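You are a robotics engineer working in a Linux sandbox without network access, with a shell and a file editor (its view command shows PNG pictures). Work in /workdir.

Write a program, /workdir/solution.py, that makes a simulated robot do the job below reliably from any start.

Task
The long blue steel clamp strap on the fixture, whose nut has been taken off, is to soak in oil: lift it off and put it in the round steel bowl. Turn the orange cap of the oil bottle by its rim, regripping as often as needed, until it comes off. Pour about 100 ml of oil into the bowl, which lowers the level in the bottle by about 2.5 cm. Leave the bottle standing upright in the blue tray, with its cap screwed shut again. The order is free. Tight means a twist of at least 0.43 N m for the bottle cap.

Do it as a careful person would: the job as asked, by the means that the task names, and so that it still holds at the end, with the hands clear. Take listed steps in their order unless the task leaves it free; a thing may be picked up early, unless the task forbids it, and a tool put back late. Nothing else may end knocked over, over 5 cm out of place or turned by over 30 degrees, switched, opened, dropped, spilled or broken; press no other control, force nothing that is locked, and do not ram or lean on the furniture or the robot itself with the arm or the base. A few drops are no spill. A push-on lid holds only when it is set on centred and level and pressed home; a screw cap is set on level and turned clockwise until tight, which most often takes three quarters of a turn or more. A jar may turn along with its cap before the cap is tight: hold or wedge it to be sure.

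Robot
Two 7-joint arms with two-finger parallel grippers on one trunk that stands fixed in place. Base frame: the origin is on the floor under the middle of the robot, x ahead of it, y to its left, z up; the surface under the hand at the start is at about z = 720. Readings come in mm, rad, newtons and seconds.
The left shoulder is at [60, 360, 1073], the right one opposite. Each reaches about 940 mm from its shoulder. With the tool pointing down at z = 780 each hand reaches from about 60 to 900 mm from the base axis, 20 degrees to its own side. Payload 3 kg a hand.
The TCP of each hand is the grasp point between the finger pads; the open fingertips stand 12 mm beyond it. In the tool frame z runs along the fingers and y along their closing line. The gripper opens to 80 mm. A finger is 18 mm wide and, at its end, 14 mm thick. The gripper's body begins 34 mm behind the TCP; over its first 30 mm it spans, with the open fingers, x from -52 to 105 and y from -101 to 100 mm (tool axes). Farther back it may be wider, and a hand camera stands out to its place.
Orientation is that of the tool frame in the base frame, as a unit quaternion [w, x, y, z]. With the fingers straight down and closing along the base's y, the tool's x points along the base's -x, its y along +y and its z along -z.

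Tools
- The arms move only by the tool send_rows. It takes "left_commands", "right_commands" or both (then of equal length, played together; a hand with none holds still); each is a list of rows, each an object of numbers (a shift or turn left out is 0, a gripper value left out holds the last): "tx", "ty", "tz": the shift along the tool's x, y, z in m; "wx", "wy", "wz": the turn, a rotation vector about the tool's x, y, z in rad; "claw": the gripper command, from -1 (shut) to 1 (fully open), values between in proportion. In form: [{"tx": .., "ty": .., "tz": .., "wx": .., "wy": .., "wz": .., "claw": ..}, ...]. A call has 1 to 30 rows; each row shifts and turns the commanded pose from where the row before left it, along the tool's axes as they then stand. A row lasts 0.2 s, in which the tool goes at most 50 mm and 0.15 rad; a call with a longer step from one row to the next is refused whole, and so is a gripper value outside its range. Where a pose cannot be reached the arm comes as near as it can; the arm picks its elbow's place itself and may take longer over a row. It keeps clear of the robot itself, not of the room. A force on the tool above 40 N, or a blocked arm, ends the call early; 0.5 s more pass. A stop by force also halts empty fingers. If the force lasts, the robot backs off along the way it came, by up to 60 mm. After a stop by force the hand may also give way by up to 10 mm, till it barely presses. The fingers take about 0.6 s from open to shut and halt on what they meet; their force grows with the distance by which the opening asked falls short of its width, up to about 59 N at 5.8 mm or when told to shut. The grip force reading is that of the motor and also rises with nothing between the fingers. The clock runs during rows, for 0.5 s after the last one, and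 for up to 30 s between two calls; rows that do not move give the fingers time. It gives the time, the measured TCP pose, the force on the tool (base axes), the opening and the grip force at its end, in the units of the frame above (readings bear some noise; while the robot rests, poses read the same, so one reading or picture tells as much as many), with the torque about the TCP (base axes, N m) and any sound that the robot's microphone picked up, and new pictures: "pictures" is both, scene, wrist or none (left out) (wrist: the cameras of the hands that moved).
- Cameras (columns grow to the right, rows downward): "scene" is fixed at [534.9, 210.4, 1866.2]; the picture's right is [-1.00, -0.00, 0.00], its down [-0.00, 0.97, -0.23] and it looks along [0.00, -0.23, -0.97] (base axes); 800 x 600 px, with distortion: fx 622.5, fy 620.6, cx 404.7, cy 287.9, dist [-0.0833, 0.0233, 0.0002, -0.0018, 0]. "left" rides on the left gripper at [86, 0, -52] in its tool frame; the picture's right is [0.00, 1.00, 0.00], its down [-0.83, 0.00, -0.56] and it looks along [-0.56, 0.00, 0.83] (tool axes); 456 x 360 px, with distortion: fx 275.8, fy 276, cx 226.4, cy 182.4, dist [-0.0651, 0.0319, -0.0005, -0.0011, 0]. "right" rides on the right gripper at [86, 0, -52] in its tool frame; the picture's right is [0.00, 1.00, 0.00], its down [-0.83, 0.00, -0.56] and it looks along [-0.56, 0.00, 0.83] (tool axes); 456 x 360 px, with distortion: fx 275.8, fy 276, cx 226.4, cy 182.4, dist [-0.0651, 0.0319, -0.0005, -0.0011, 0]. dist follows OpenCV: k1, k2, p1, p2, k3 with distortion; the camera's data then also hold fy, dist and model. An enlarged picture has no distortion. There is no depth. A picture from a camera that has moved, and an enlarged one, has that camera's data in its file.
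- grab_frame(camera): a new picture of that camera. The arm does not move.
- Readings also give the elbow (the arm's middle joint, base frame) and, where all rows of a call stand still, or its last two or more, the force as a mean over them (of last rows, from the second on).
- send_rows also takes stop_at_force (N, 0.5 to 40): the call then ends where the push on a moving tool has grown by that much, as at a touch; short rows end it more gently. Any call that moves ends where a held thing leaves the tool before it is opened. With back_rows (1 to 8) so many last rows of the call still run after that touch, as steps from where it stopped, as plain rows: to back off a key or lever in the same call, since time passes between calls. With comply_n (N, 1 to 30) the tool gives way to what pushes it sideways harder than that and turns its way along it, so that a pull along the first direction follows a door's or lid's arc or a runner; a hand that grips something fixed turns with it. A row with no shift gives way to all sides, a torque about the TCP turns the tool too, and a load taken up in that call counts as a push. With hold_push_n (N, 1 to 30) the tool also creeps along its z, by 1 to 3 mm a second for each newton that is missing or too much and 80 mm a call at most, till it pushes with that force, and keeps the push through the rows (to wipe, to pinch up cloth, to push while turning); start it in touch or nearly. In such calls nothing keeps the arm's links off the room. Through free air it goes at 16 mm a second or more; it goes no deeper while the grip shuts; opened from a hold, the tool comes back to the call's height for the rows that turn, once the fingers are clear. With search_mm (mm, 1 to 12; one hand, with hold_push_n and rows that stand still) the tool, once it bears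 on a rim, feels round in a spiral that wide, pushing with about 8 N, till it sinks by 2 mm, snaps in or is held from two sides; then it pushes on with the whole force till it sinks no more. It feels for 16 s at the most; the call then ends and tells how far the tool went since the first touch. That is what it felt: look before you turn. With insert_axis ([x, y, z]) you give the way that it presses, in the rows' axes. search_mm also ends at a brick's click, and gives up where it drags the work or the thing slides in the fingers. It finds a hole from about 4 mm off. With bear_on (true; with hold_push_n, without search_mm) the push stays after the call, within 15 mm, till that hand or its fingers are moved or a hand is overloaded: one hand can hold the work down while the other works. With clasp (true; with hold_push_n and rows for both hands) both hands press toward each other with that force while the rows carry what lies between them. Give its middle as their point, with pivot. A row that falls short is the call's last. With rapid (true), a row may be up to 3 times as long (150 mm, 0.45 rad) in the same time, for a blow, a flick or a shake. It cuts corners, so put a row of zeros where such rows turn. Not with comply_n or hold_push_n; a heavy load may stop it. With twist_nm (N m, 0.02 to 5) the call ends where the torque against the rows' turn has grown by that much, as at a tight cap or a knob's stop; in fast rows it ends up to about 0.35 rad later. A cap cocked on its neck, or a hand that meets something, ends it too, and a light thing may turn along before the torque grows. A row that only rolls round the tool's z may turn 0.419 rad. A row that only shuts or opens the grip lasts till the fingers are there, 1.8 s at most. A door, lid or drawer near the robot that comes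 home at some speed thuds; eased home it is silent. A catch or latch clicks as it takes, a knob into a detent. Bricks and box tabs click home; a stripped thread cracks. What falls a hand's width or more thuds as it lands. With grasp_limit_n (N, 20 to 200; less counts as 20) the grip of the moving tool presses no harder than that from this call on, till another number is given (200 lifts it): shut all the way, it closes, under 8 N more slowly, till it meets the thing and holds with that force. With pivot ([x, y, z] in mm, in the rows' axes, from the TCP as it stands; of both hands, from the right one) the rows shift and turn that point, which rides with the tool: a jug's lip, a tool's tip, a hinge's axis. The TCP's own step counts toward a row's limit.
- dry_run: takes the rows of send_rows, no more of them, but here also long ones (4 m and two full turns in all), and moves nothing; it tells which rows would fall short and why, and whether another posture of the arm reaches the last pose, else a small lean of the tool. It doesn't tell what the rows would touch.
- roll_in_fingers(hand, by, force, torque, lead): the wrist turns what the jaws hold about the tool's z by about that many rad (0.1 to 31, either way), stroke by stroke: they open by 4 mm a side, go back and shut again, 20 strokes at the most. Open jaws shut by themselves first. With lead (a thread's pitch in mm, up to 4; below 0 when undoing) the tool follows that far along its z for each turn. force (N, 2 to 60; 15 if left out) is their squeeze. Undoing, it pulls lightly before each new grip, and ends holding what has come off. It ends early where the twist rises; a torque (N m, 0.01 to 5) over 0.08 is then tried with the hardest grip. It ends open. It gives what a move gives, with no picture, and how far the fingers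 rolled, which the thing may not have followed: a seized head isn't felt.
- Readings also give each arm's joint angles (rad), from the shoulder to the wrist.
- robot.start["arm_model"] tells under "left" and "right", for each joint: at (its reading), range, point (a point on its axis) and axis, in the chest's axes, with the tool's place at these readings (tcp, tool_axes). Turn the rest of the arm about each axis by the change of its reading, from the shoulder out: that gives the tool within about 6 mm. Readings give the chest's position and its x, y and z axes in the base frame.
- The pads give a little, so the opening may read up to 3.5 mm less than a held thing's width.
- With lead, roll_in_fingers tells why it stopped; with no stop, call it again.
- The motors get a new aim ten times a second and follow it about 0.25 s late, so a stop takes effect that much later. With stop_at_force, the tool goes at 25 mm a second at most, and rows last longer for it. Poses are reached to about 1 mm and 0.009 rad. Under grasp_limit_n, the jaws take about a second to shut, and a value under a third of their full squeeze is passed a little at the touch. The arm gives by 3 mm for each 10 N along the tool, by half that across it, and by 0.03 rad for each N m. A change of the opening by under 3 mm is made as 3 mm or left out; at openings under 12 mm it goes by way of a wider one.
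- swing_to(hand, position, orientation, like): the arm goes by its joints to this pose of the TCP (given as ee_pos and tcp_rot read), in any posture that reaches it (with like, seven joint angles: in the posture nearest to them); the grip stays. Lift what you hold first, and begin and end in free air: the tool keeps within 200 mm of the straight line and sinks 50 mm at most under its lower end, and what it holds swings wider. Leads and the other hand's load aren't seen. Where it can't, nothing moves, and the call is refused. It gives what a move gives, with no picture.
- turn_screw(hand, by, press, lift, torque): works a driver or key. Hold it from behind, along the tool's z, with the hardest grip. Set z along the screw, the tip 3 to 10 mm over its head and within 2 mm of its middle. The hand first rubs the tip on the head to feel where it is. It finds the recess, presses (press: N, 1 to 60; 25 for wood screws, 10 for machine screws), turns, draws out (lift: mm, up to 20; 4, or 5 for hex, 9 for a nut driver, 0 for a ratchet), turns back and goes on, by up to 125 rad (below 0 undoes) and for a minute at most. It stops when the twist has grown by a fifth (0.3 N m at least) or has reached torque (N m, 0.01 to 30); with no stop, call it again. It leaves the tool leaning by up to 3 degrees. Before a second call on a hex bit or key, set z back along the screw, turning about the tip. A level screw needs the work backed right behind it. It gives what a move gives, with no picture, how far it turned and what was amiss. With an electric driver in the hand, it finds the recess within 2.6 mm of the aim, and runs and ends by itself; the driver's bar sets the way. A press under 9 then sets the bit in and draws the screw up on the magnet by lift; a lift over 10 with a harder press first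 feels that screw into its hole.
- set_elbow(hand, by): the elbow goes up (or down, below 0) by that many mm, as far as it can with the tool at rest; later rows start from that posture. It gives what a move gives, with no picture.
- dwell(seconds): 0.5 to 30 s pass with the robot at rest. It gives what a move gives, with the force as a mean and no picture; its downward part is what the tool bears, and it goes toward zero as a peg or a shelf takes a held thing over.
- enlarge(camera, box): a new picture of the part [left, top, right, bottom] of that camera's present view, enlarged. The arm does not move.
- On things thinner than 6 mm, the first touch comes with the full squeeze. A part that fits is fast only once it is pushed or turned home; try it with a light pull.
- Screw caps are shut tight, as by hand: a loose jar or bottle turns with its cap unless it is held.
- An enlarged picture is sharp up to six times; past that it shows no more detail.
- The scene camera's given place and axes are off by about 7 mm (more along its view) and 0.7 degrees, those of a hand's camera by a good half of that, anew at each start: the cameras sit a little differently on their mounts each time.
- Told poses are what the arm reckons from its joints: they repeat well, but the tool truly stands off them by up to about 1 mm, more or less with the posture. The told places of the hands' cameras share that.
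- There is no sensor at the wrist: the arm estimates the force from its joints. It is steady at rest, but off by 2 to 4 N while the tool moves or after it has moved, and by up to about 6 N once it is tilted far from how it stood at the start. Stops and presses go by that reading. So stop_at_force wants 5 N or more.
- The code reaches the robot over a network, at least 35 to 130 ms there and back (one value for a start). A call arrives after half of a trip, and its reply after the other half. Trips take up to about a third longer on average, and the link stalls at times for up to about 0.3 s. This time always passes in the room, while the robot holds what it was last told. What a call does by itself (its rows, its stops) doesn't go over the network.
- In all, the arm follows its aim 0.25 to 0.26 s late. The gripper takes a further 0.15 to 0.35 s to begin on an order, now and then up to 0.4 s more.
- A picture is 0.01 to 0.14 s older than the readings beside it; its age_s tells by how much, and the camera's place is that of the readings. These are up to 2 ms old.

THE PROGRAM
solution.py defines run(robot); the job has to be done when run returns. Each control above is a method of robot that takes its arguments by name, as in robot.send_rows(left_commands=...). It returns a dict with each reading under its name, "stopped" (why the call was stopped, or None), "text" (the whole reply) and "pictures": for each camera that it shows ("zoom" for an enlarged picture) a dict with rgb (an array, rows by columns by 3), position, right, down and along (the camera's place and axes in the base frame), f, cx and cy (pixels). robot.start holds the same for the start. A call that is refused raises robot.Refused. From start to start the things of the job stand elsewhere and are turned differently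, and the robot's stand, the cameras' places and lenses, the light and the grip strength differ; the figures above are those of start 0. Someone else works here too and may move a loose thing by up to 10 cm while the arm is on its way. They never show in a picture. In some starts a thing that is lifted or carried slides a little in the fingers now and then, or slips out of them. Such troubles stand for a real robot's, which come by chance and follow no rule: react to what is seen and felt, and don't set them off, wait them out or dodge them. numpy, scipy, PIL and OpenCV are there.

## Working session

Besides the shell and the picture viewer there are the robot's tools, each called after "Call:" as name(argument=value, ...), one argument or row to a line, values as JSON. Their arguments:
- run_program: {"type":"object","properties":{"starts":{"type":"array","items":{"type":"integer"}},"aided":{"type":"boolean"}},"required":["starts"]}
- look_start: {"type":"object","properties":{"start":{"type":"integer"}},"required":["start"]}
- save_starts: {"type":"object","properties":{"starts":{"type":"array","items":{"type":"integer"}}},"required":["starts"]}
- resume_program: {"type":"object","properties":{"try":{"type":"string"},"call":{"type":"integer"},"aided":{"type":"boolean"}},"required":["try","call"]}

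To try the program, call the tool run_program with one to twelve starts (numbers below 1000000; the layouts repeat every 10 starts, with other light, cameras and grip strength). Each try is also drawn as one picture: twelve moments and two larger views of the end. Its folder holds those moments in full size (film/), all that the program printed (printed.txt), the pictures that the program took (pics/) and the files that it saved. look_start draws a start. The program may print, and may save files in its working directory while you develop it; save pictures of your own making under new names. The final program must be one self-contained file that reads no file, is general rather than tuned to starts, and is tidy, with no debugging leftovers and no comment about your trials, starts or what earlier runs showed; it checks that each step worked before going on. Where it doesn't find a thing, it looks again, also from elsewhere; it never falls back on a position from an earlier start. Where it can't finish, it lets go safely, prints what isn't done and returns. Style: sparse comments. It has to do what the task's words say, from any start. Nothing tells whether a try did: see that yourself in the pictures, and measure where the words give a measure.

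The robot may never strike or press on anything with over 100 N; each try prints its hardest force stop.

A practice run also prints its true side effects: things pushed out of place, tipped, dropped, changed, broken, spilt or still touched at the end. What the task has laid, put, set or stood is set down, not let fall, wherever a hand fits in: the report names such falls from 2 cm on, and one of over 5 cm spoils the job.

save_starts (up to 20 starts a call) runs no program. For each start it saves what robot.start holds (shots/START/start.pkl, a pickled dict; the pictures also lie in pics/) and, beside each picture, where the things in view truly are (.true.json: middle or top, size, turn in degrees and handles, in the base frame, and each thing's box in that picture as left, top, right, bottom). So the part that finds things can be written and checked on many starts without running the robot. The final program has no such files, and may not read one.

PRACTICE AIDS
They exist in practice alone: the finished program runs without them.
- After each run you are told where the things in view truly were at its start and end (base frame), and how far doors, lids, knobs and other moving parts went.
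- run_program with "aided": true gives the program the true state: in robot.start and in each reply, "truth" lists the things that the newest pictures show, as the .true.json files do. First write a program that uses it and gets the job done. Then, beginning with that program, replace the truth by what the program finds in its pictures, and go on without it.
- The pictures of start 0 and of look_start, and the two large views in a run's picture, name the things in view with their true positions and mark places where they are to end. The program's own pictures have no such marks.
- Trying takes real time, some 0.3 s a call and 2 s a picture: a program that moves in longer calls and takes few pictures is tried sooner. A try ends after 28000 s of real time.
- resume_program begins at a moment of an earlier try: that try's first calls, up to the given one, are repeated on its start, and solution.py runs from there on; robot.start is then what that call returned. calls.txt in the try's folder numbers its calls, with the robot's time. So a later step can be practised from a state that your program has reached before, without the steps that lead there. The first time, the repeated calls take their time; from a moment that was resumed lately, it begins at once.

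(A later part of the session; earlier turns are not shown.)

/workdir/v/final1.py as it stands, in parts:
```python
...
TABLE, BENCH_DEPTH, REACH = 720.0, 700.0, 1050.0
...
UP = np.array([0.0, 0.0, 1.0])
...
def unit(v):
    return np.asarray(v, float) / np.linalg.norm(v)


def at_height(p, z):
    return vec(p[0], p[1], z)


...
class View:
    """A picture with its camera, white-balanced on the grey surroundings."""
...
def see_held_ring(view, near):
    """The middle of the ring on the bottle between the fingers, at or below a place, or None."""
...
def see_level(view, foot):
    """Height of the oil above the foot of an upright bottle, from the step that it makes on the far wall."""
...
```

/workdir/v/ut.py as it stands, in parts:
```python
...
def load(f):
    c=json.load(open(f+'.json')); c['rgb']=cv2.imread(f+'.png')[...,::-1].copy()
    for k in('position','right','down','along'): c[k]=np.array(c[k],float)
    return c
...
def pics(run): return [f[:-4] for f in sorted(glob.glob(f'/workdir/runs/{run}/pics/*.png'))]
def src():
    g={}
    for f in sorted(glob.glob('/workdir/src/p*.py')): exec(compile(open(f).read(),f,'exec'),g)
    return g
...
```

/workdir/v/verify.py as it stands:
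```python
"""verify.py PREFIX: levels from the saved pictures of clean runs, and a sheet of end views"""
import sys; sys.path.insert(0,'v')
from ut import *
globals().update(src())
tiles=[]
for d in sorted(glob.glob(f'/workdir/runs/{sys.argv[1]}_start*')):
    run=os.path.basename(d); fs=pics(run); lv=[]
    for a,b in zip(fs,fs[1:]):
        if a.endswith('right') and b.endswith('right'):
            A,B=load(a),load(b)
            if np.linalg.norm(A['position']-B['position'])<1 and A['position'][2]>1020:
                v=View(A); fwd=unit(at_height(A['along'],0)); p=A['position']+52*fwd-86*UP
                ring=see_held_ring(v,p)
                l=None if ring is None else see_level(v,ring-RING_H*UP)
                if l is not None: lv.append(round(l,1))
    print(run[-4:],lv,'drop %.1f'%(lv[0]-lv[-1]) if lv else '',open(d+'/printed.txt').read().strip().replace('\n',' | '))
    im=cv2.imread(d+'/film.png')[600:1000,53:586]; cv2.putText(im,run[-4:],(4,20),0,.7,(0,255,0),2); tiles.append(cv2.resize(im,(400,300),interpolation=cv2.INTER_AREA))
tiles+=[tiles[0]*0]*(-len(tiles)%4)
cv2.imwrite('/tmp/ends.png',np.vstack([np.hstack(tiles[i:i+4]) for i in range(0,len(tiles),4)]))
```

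Call:
run_program(
  starts=[47160,47161,47162,47163,47164,47165,47166,47167,47168,47169],
  aided=false,
)

```text
start 47160: the program ran to its end; ended at 326 s after 130 calls; force stops 0; side effects: none; picture: runs/031_start47160/film.png
truly, at the start (base frame, mm): long stop strap middle [839.0, 120.0, 950.0], turned -79.0 degrees; rinse bowl middle [426.0, 147.0, 760.0], turned 173.0 degrees; way oil bottle middle [404.0, -33.0, 814.0], turned 90.0 degrees; nut tray top [340.0, -175.0, 724.0], turned -34.0 degrees; bottle cap middle [404.0, -33.0, 903.0], turned 90.0 degrees; front left clamp stud middle [845.0, 88.0, 948.0], turned -79.0 degrees; front right flange nut middle [942.0, -403.0, 971.0], turned -79.0 degrees; chip brush middle [643.0, -170.0, 728.0], turned -98.0 degrees; front right clamp stud middle [942.0, -403.0, 956.0], turned -79.0 degrees; spanner middle [503.0, -150.0, 725.0], turned -78.0 degrees
truly, at the end (base frame, mm): long stop strap middle [422.0, 151.0, 734.0], turned 140.0 degrees; rinse bowl middle [425.0, 148.0, 760.0], turned 173.0 degrees; way oil bottle middle [339.0, -177.0, 818.0], turned 90.0 degrees; nut tray top [340.0, -175.0, 724.0], turned -34.0 degrees

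start 47161: the program ran to its end; ended at 380 s after 154 calls; force stops 0; side effects: none; picture: runs/031_start47161/film.png
truly, at the start (base frame, mm): long stop strap middle [839.0, 120.0, 950.0], turned -79.0 degrees; rinse bowl middle [302.0, 174.0, 760.0], turned 22.0 degrees; way oil bottle middle [308.0, -84.0, 814.0], turned 53.0 degrees; nut tray top [304.0, -245.0, 724.0], turned -86.0 degrees
truly, at the end (base frame, mm): rinse bowl middle [302.0, 174.0, 760.0], turned 22.0 degrees; way oil bottle middle [305.0, -250.0, 818.0], turned 46.0 degrees; nut tray top [304.0, -245.0, 724.0], turned -86.0 degrees; bottle cap middle [305.0, -250.0, 908.0], turned -49.0 degrees
Something slipped out of the left hand.

start 47162: the program ran to its end; ended at 344 s after 131 calls; force stops 0; side effects: none; picture: runs/031_start47162/film.png
truly, at the start (base frame, mm): long stop strap middle [939.0, 270.0, 950.0], turned -79.0 degrees; rinse bowl middle [482.0, 356.0, 760.0], turned 121.0 degrees; way oil bottle middle [421.0, 41.0, 814.0], turned -163.0 degrees; nut tray top [394.0, -267.0, 724.0], turned 155.0 degrees; bottle cap middle [421.0, 41.0, 903.0], turned -163.0 degrees
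truly, at the end (base frame, mm): rinse bowl middle [479.0, 357.0, 760.0], turned 122.0 degrees; way oil bottle middle [389.0, -271.0, 818.0], turned -165.0 degrees; nut tray top [394.0, -267.0, 724.0], turned 155.0 degrees; bottle cap middle [389.0, -271.0, 907.0], turned 103.0 degrees

start 47163: the program ran to its end; ended at 325 s after 130 calls; force stops 0; side effects: none; picture: runs/031_start47163/film.png
truly, at the start (base frame, mm): long stop strap middle [839.0, 20.0, 950.0], turned -79.0 degrees; rinse bowl middle [311.0, 8.0, 760.0], turned 173.0 degrees; way oil bottle middle [366.0, -226.0, 814.0], turned 68.0 degrees; nut tray top [361.0, -627.0, 724.0], turned 176.0 degrees; bottle cap middle [366.0, -226.0, 903.0], turned 68.0 degrees; front left clamp stud middle [845.0, -12.0, 948.0], turned -79.0 degrees
truly, at the end (base frame, mm): rinse bowl middle [311.0, 8.0, 760.0], turned 173.0 degrees; way oil bottle middle [363.0, -631.0, 818.0], turned 69.0 degrees; nut tray top [361.0, -627.0, 724.0], turned 177.0 degrees; bottle cap middle [363.0, -631.0, 907.0], turned -26.0 degrees; hardware tray middle [361.0, -627.0, 735.0], turned 177.0 degrees

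start 47164: the program ran to its end; ended at 324 s after 130 calls; force stops 0; side effects: none; picture: runs/031_start47164/film.png
truly, at the start (base frame, mm): long stop strap middle [839.0, 120.0, 950.0], turned -79.0 degrees; rinse bowl middle [461.0, 163.0, 760.0], turned 71.0 degrees; way oil bottle middle [253.0, 98.0, 814.0], turned -133.0 degrees; nut tray top [411.0, -406.0, 724.0], turned 108.0 degrees; front left clamp stud middle [845.0, 88.0, 948.0], turned -79.0 degrees
truly, at the end (base frame, mm): rinse bowl middle [461.0, 163.0, 760.0], turned 71.0 degrees; way oil bottle middle [411.0, -409.0, 818.0], turned -148.0 degrees; nut tray top [411.0, -406.0, 724.0], turned 108.0 degrees; bottle cap middle [411.0, -409.0, 907.0], turned 123.0 degrees

start 47165: the program ran to its end; ended at 328 s after 129 calls; force stops 0; side effects: none; picture: runs/031_start47165/film.png
truly, at the start (base frame, mm): long stop strap middle [839.0, 20.0, 950.0], turned -79.0 degrees; rinse bowl middle [388.0, 211.0, 760.0], turned 25.0 degrees; way oil bottle middle [346.0, -95.0, 814.0], turned 155.0 degrees; nut tray top [407.0, -336.0, 724.0], turned 22.0 degrees; bottle cap middle [346.0, -95.0, 903.0], turned 155.0 degrees; front left clamp stud middle [845.0, -12.0, 948.0], turned -79.0 degrees
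truly, at the end (base frame, mm): long stop strap middle [385.0, 212.0, 734.0], turned 160.0 degrees; rinse bowl middle [388.0, 211.0, 760.0], turned 25.0 degrees; way oil bottle middle [409.0, -338.0, 818.0], turned 139.0 degrees; nut tray top [407.0, -336.0, 724.0], turned 22.0 degrees; bottle cap middle [409.0, -338.0, 907.0], turned 50.0 degrees

start 47166: the program ran to its end; ended at 328 s after 128 calls; force stops 0; side effects: none; picture: runs/031_start47166/film.png
truly, at the start (base frame, mm): long stop strap middle [839.0, 70.0, 950.0], turned -79.0 degrees; rinse bowl middle [343.0, 35.0, 760.0], turned -146.0 degrees; way oil bottle middle [299.0, -250.0, 814.0], turned 143.0 degrees; nut tray top [287.0, -673.0, 724.0], turned 154.0 degrees; bottle cap middle [299.0, -250.0, 903.0], turned 143.0 degrees; front left clamp stud middle [845.0, 38.0, 948.0], turned -79.0 degrees; ball-nose milling tool middle [675.0, 104.0, 750.0], turned 8.0 degrees
truly, at the end (base frame, mm): long stop strap middle [340.0, 35.0, 734.0], turned 160.0 degrees; rinse bowl middle [343.0, 35.0, 760.0], turned -146.0 degrees; way oil bottle middle [286.0, -678.0, 818.0], turned 132.0 degrees; nut tray top [287.0, -673.0, 724.0], turned 154.0 degrees; bottle cap middle [286.0, -678.0, 907.0], turned -177.0 degrees; hardware tray middle [287.0, -673.0, 735.0], turned 154.0 degrees

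start 47167: the program ran to its end; ended at 331 s after 129 calls; force stops 0; side effects: none; picture: runs/031_start47167/film.png
truly, at the start (base frame, mm): long stop strap middle [839.0, 20.0, 950.0], turned -79.0 degrees; rinse bowl middle [382.0, 255.0, 760.0], turned -148.0 degrees; way oil bottle middle [457.0, -127.0, 814.0], turned -11.0 degrees; nut tray top [396.0, -382.0, 724.0], turned 158.0 degrees; bottle cap middle [457.0, -127.0, 903.0], turned -11.0 degrees; front left clamp stud middle [845.0, -12.0, 948.0], turned -79.0 degrees; front right flange nut middle [942.0, -502.0, 971.0], turned -79.0 degrees; front right clamp stud middle [942.0, -502.0, 956.0], turned -79.0 degrees
truly, at the end (base frame, mm): rinse bowl middle [382.0, 255.0, 760.0], turned -148.0 degrees; way oil bottle middle [395.0, -383.0, 818.0], turned -14.0 degrees; nut tray top [396.0, -382.0, 724.0], turned 158.0 degrees; bottle cap middle [395.0, -383.0, 907.0], turned -80.0 degrees

start 47168: the program ran to its end; ended at 328 s after 130 calls; force stops 0; side effects: none; picture: runs/031_start47168/film.png
truly, at the start (base frame, mm): long stop strap middle [839.0, 70.0, 950.0], turned -79.0 degrees; rinse bowl middle [307.0, 270.0, 760.0], turned -19.0 degrees; way oil bottle middle [249.0, -17.0, 814.0], turned -162.0 degrees; nut tray top [280.0, -254.0, 724.0], turned 179.0 degrees; bottle cap middle [249.0, -17.0, 903.0], turned -162.0 degrees
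truly, at the end (base frame, mm): long stop strap middle [307.0, 270.0, 734.0], turned 140.0 degrees; rinse bowl middle [307.0, 270.0, 760.0], turned -19.0 degrees; way oil bottle middle [282.0, -255.0, 818.0], turned -165.0 degrees; nut tray top [280.0, -254.0, 724.0], turned 179.0 degrees; bottle cap middle [282.0, -255.0, 907.0], turned 85.0 degrees

start 47169: the program ran to its end; ended at 347 s after 139 calls; force stops 0; side effects: none; picture: runs/031_start47169/film.png
truly, at the start (base frame, mm): long stop strap middle [839.0, 120.0, 950.0], turned -79.0 degrees; rinse bowl middle [322.0, 109.0, 760.0], turned 170.0 degrees; way oil bottle middle [321.0, -121.0, 814.0], turned 31.0 degrees; nut tray top [351.0, -352.0, 724.0], turned -140.0 degrees; front left clamp stud middle [845.0, 88.0, 948.0], turned -79.0 degrees; ball-nose milling tool middle [675.0, 154.0, 750.0], turned 8.0 degrees; front right flange nut middle [942.0, -402.0, 971.0], turned -79.0 degrees; bottle cap middle [321.0, -121.0, 903.0], turned 31.0 degrees; front right clamp stud middle [942.0, -402.0, 956.0], turned -79.0 degrees; spanner middle [560.0, -327.0, 725.0], turned -78.0 degrees
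truly, at the end (base frame, mm): long stop strap middle [318.0, 113.0, 734.0], turned 141.0 degrees; rinse bowl middle [320.0, 110.0, 760.0], turned 170.0 degrees; way oil bottle middle [352.0, -353.0, 818.0], turned 7.0 degrees; nut tray top [351.0, -352.0, 724.0], turned -140.0 degrees; bottle cap middle [352.0, -353.0, 907.0], turned -99.0 degrees
```

```bash
cd /workdir; python3 v/verify.py 031; grep -n dwell runs/031_start47161/calls.txt | head -3
```

```text
7160 [97.9, 78.8, 72.8, 72.9] drop 25.0 
7161 [83.9, 65.2, 61.7, 57.4, 57.5] drop 26.4 Something slipped out of the left hand.
7162 [88.2, 68.6, 62.9, 62.9] drop 25.3 
7163 [73.1, 53.8, 50.0, 50.1] drop 23.0 
7164 [87.9, 69.5, 65.5, 65.4] drop 22.5 
7165 [97.7, 80.6, 73.4, 73.2] drop 24.5 
7166 [96.0, 78.1, 73.8, 73.8] drop 22.2 
7167 [90.2, 75.8, 66.3, 66.3] drop 23.9 
7168 [79.0, 65.1, 54.2, 54.1] drop 24.9 
7169 [91.2, 77.9, 68.4, 66.4, 66.4] drop 24.8 
29:29 56.3 s dwell
82:82 197.9 s dwell
88:88 212.7 s dwell
```

View /tmp/ends.png

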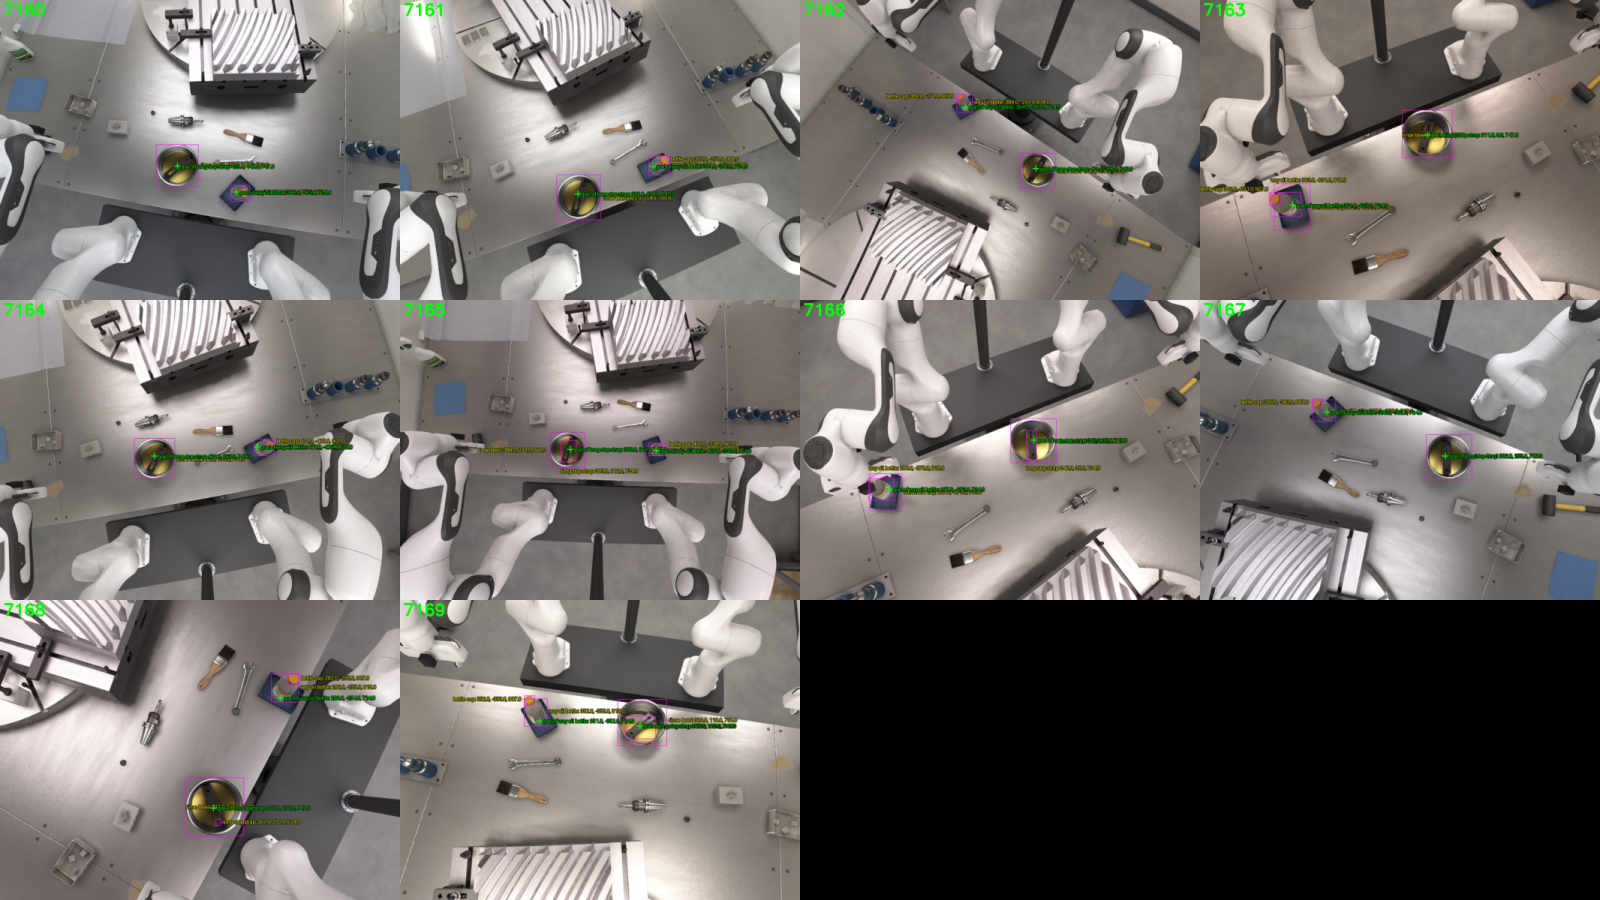

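View /workdir/runs/031_start47161/film.png

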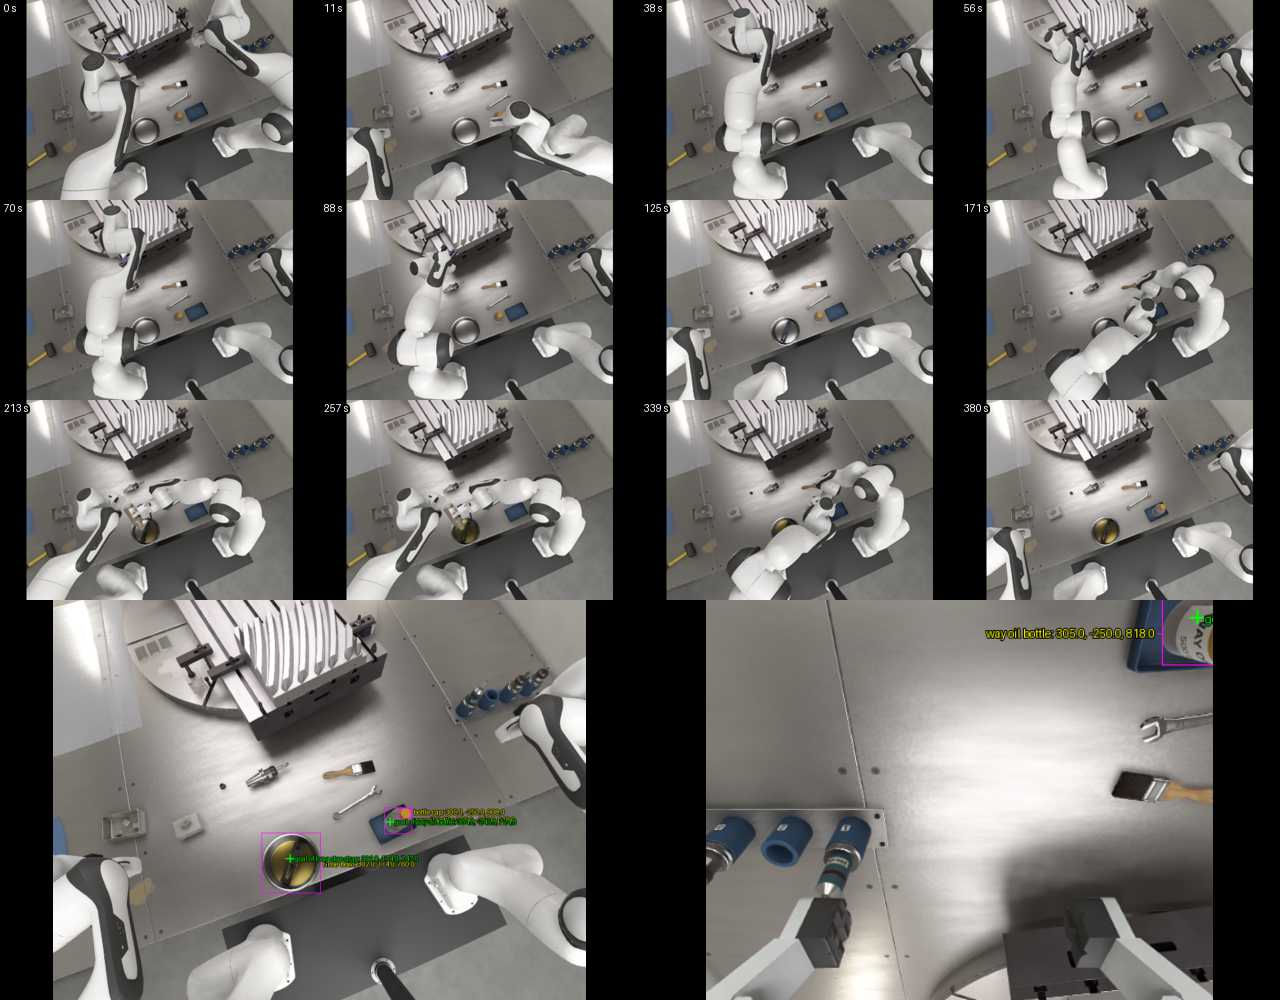

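```bash
cd /workdir && cat > v/verify2.py <<'E'
import sys; sys.path.insert(0,'v')
from ut import *
globals().update(src())
for d in sorted(sum((glob.glob(f'/workdir/runs/{p}_start*') for p in sys.argv[1:]),[])):
    run=os.path.basename(d); lv=[]
    for a in pics(run):
        if a.endswith('right'):
            A=load(a)
            if 895<A['position'][2]<916 and abs(A['along'][2]+.56)<.05:
                v=View(A); fwd=unit(at_height(A['along'],0)); p=A['position']+52*fwd-86*UP
                ring=see_held_ring(v,p)
                l=None if ring is None else see_level(v,at_height(ring,TABLE))
                if l is not None: lv.append(round(l,1))
    hi=[l for l in lv if l>lv[0]-10]; lo=[l for l in lv if l<lv[0]-10]
    print(run[9:],hi,lo[:4],'drop %.1f'%(np.median(hi)-np.median(lo[:3])))
E
python3 v/verify2.py 030 031
```

```text
3050 [82.3, 82.1] [57.3, 57.8, 58.2, 58.6] drop 24.4
3051 [95.3, 95.4] [70.8, 70.2, 69.9, 69.9] drop 25.1
3052 [84.4, 84.4, 123.6] [62.0, 61.6, 61.6, 61.9] drop 22.8
3053 [98.2, 98.2] [74.0, 74.0, 73.9, 74.0] drop 24.2
3054 [98.4, 98.5] [75.5, 75.0, 75.2, 74.8] drop 23.2
3055 [88.2, 88.3] [65.2, 65.6, 65.8, 66.4] drop 22.7
3056 [79.4, 79.5] [52.7, 52.3, 52.3, 52.4] drop 27.2
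3057 [76.6, 76.6] [50.7, 50.7, 50.6, 50.5] drop 25.9
3058 [83.0, 83.0] [58.7, 58.3, 58.4, 58.1] drop 24.6
3059 [73.3, 73.5] [49.5, 48.6, 48.7, 49.0] drop 24.7
47160 [101.2, 101.3] [76.3, 76.3, 76.2, 75.6] drop 25.0
47161 [76.3, 76.5, 76.5] [49.6, 50.2, 50.3, 50.6] drop 26.3
47162 [88.5, 88.6] [63.2, 64.3, 64.0, 63.9] drop 24.5
47163 [73.4, 73.5] [49.5, 49.7, 49.6, 50.0] drop 23.9
47164 [88.3, 88.2] [66.2, 65.1, 65.2, 65.1] drop 23.0
47165 [97.1, 97.1] [72.1, 72.9, 73.0, 73.0] drop 24.2
47166 [96.4, 96.5] [73.8, 72.9, 72.9, 73.3] drop 23.5
47167 [88.4, 88.4] [64.0, 64.3, 64.4, 64.2] drop 24.1
47168 [80.8, 80.6] [54.8, 55.0, 55.1, 55.1] drop 25.7
47169 [95.6, 95.6] [72.1, 69.7, 69.5, 71.3] drop 25.9
```

```bash
cd /workdir && python3 - <<'E'
import glob,cv2,numpy as np
t=[]
for d in sorted(glob.glob('runs/02[789]_start*')):
    im=cv2.imread(sorted(glob.glob(d+'/film/*.png'))[-1]); im=cv2.resize(im,(266,200),interpolation=cv2.INTER_AREA)
    cv2.putText(im,d[-4:],(3,14),0,.5,(0,255,0),1); t.append(im)
t+=[t[0]*0]*(-len(t)%6)
cv2.imwrite('/tmp/ends.png',np.vstack([np.hstack(t[i:i+6]) for i in range(0,len(t),6)]))
E
cat runs/018_*/printed.txt runs/02[789]_*/printed.txt runs/03[01]_*/printed.txt | sort | uniq -c; grep -c '!!.*lost' runs/018_*/log.txt runs/02[789]_*/log.txt | grep -v ':0'; md5sum solution.py runs/030_start3050/solution.py runs/031_start47169/solution.py
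```

```text
      5 Something slipped out of the left hand.
      1 Something slipped out of the right hand.
runs/018_start1003/log.txt:1
runs/027_start1010/log.txt:1
runs/027_start1015/log.txt:1
runs/028_start1024/log.txt:1
runs/029_start2033/log.txt:1
runs/029_start2041/log.txt:1
cdc1f8e74fab4fbe5a7b85b0e88357d8  solution.py
cdc1f8e74fab4fbe5a7b85b0e88357d8  runs/030_start3050/solution.py
cdc1f8e74fab4fbe5a7b85b0e88357d8  runs/031_start47169/solution.py
```

View /tmp/ends.png

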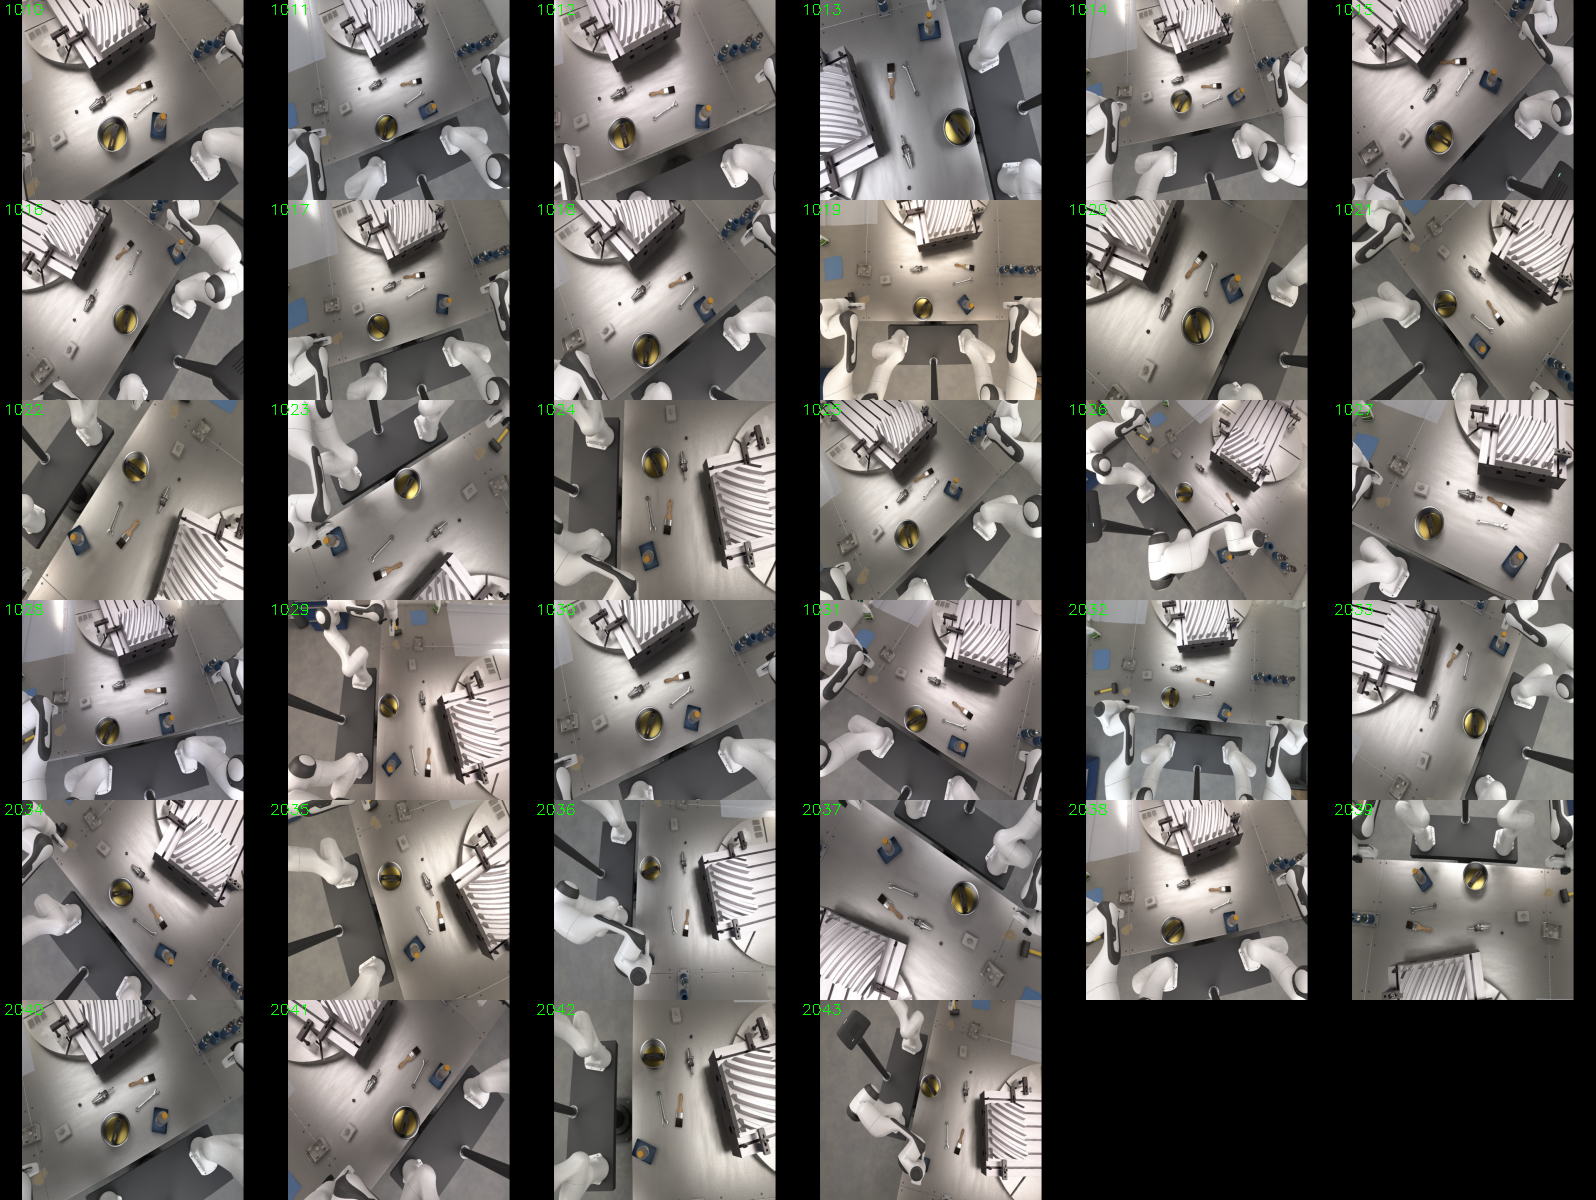

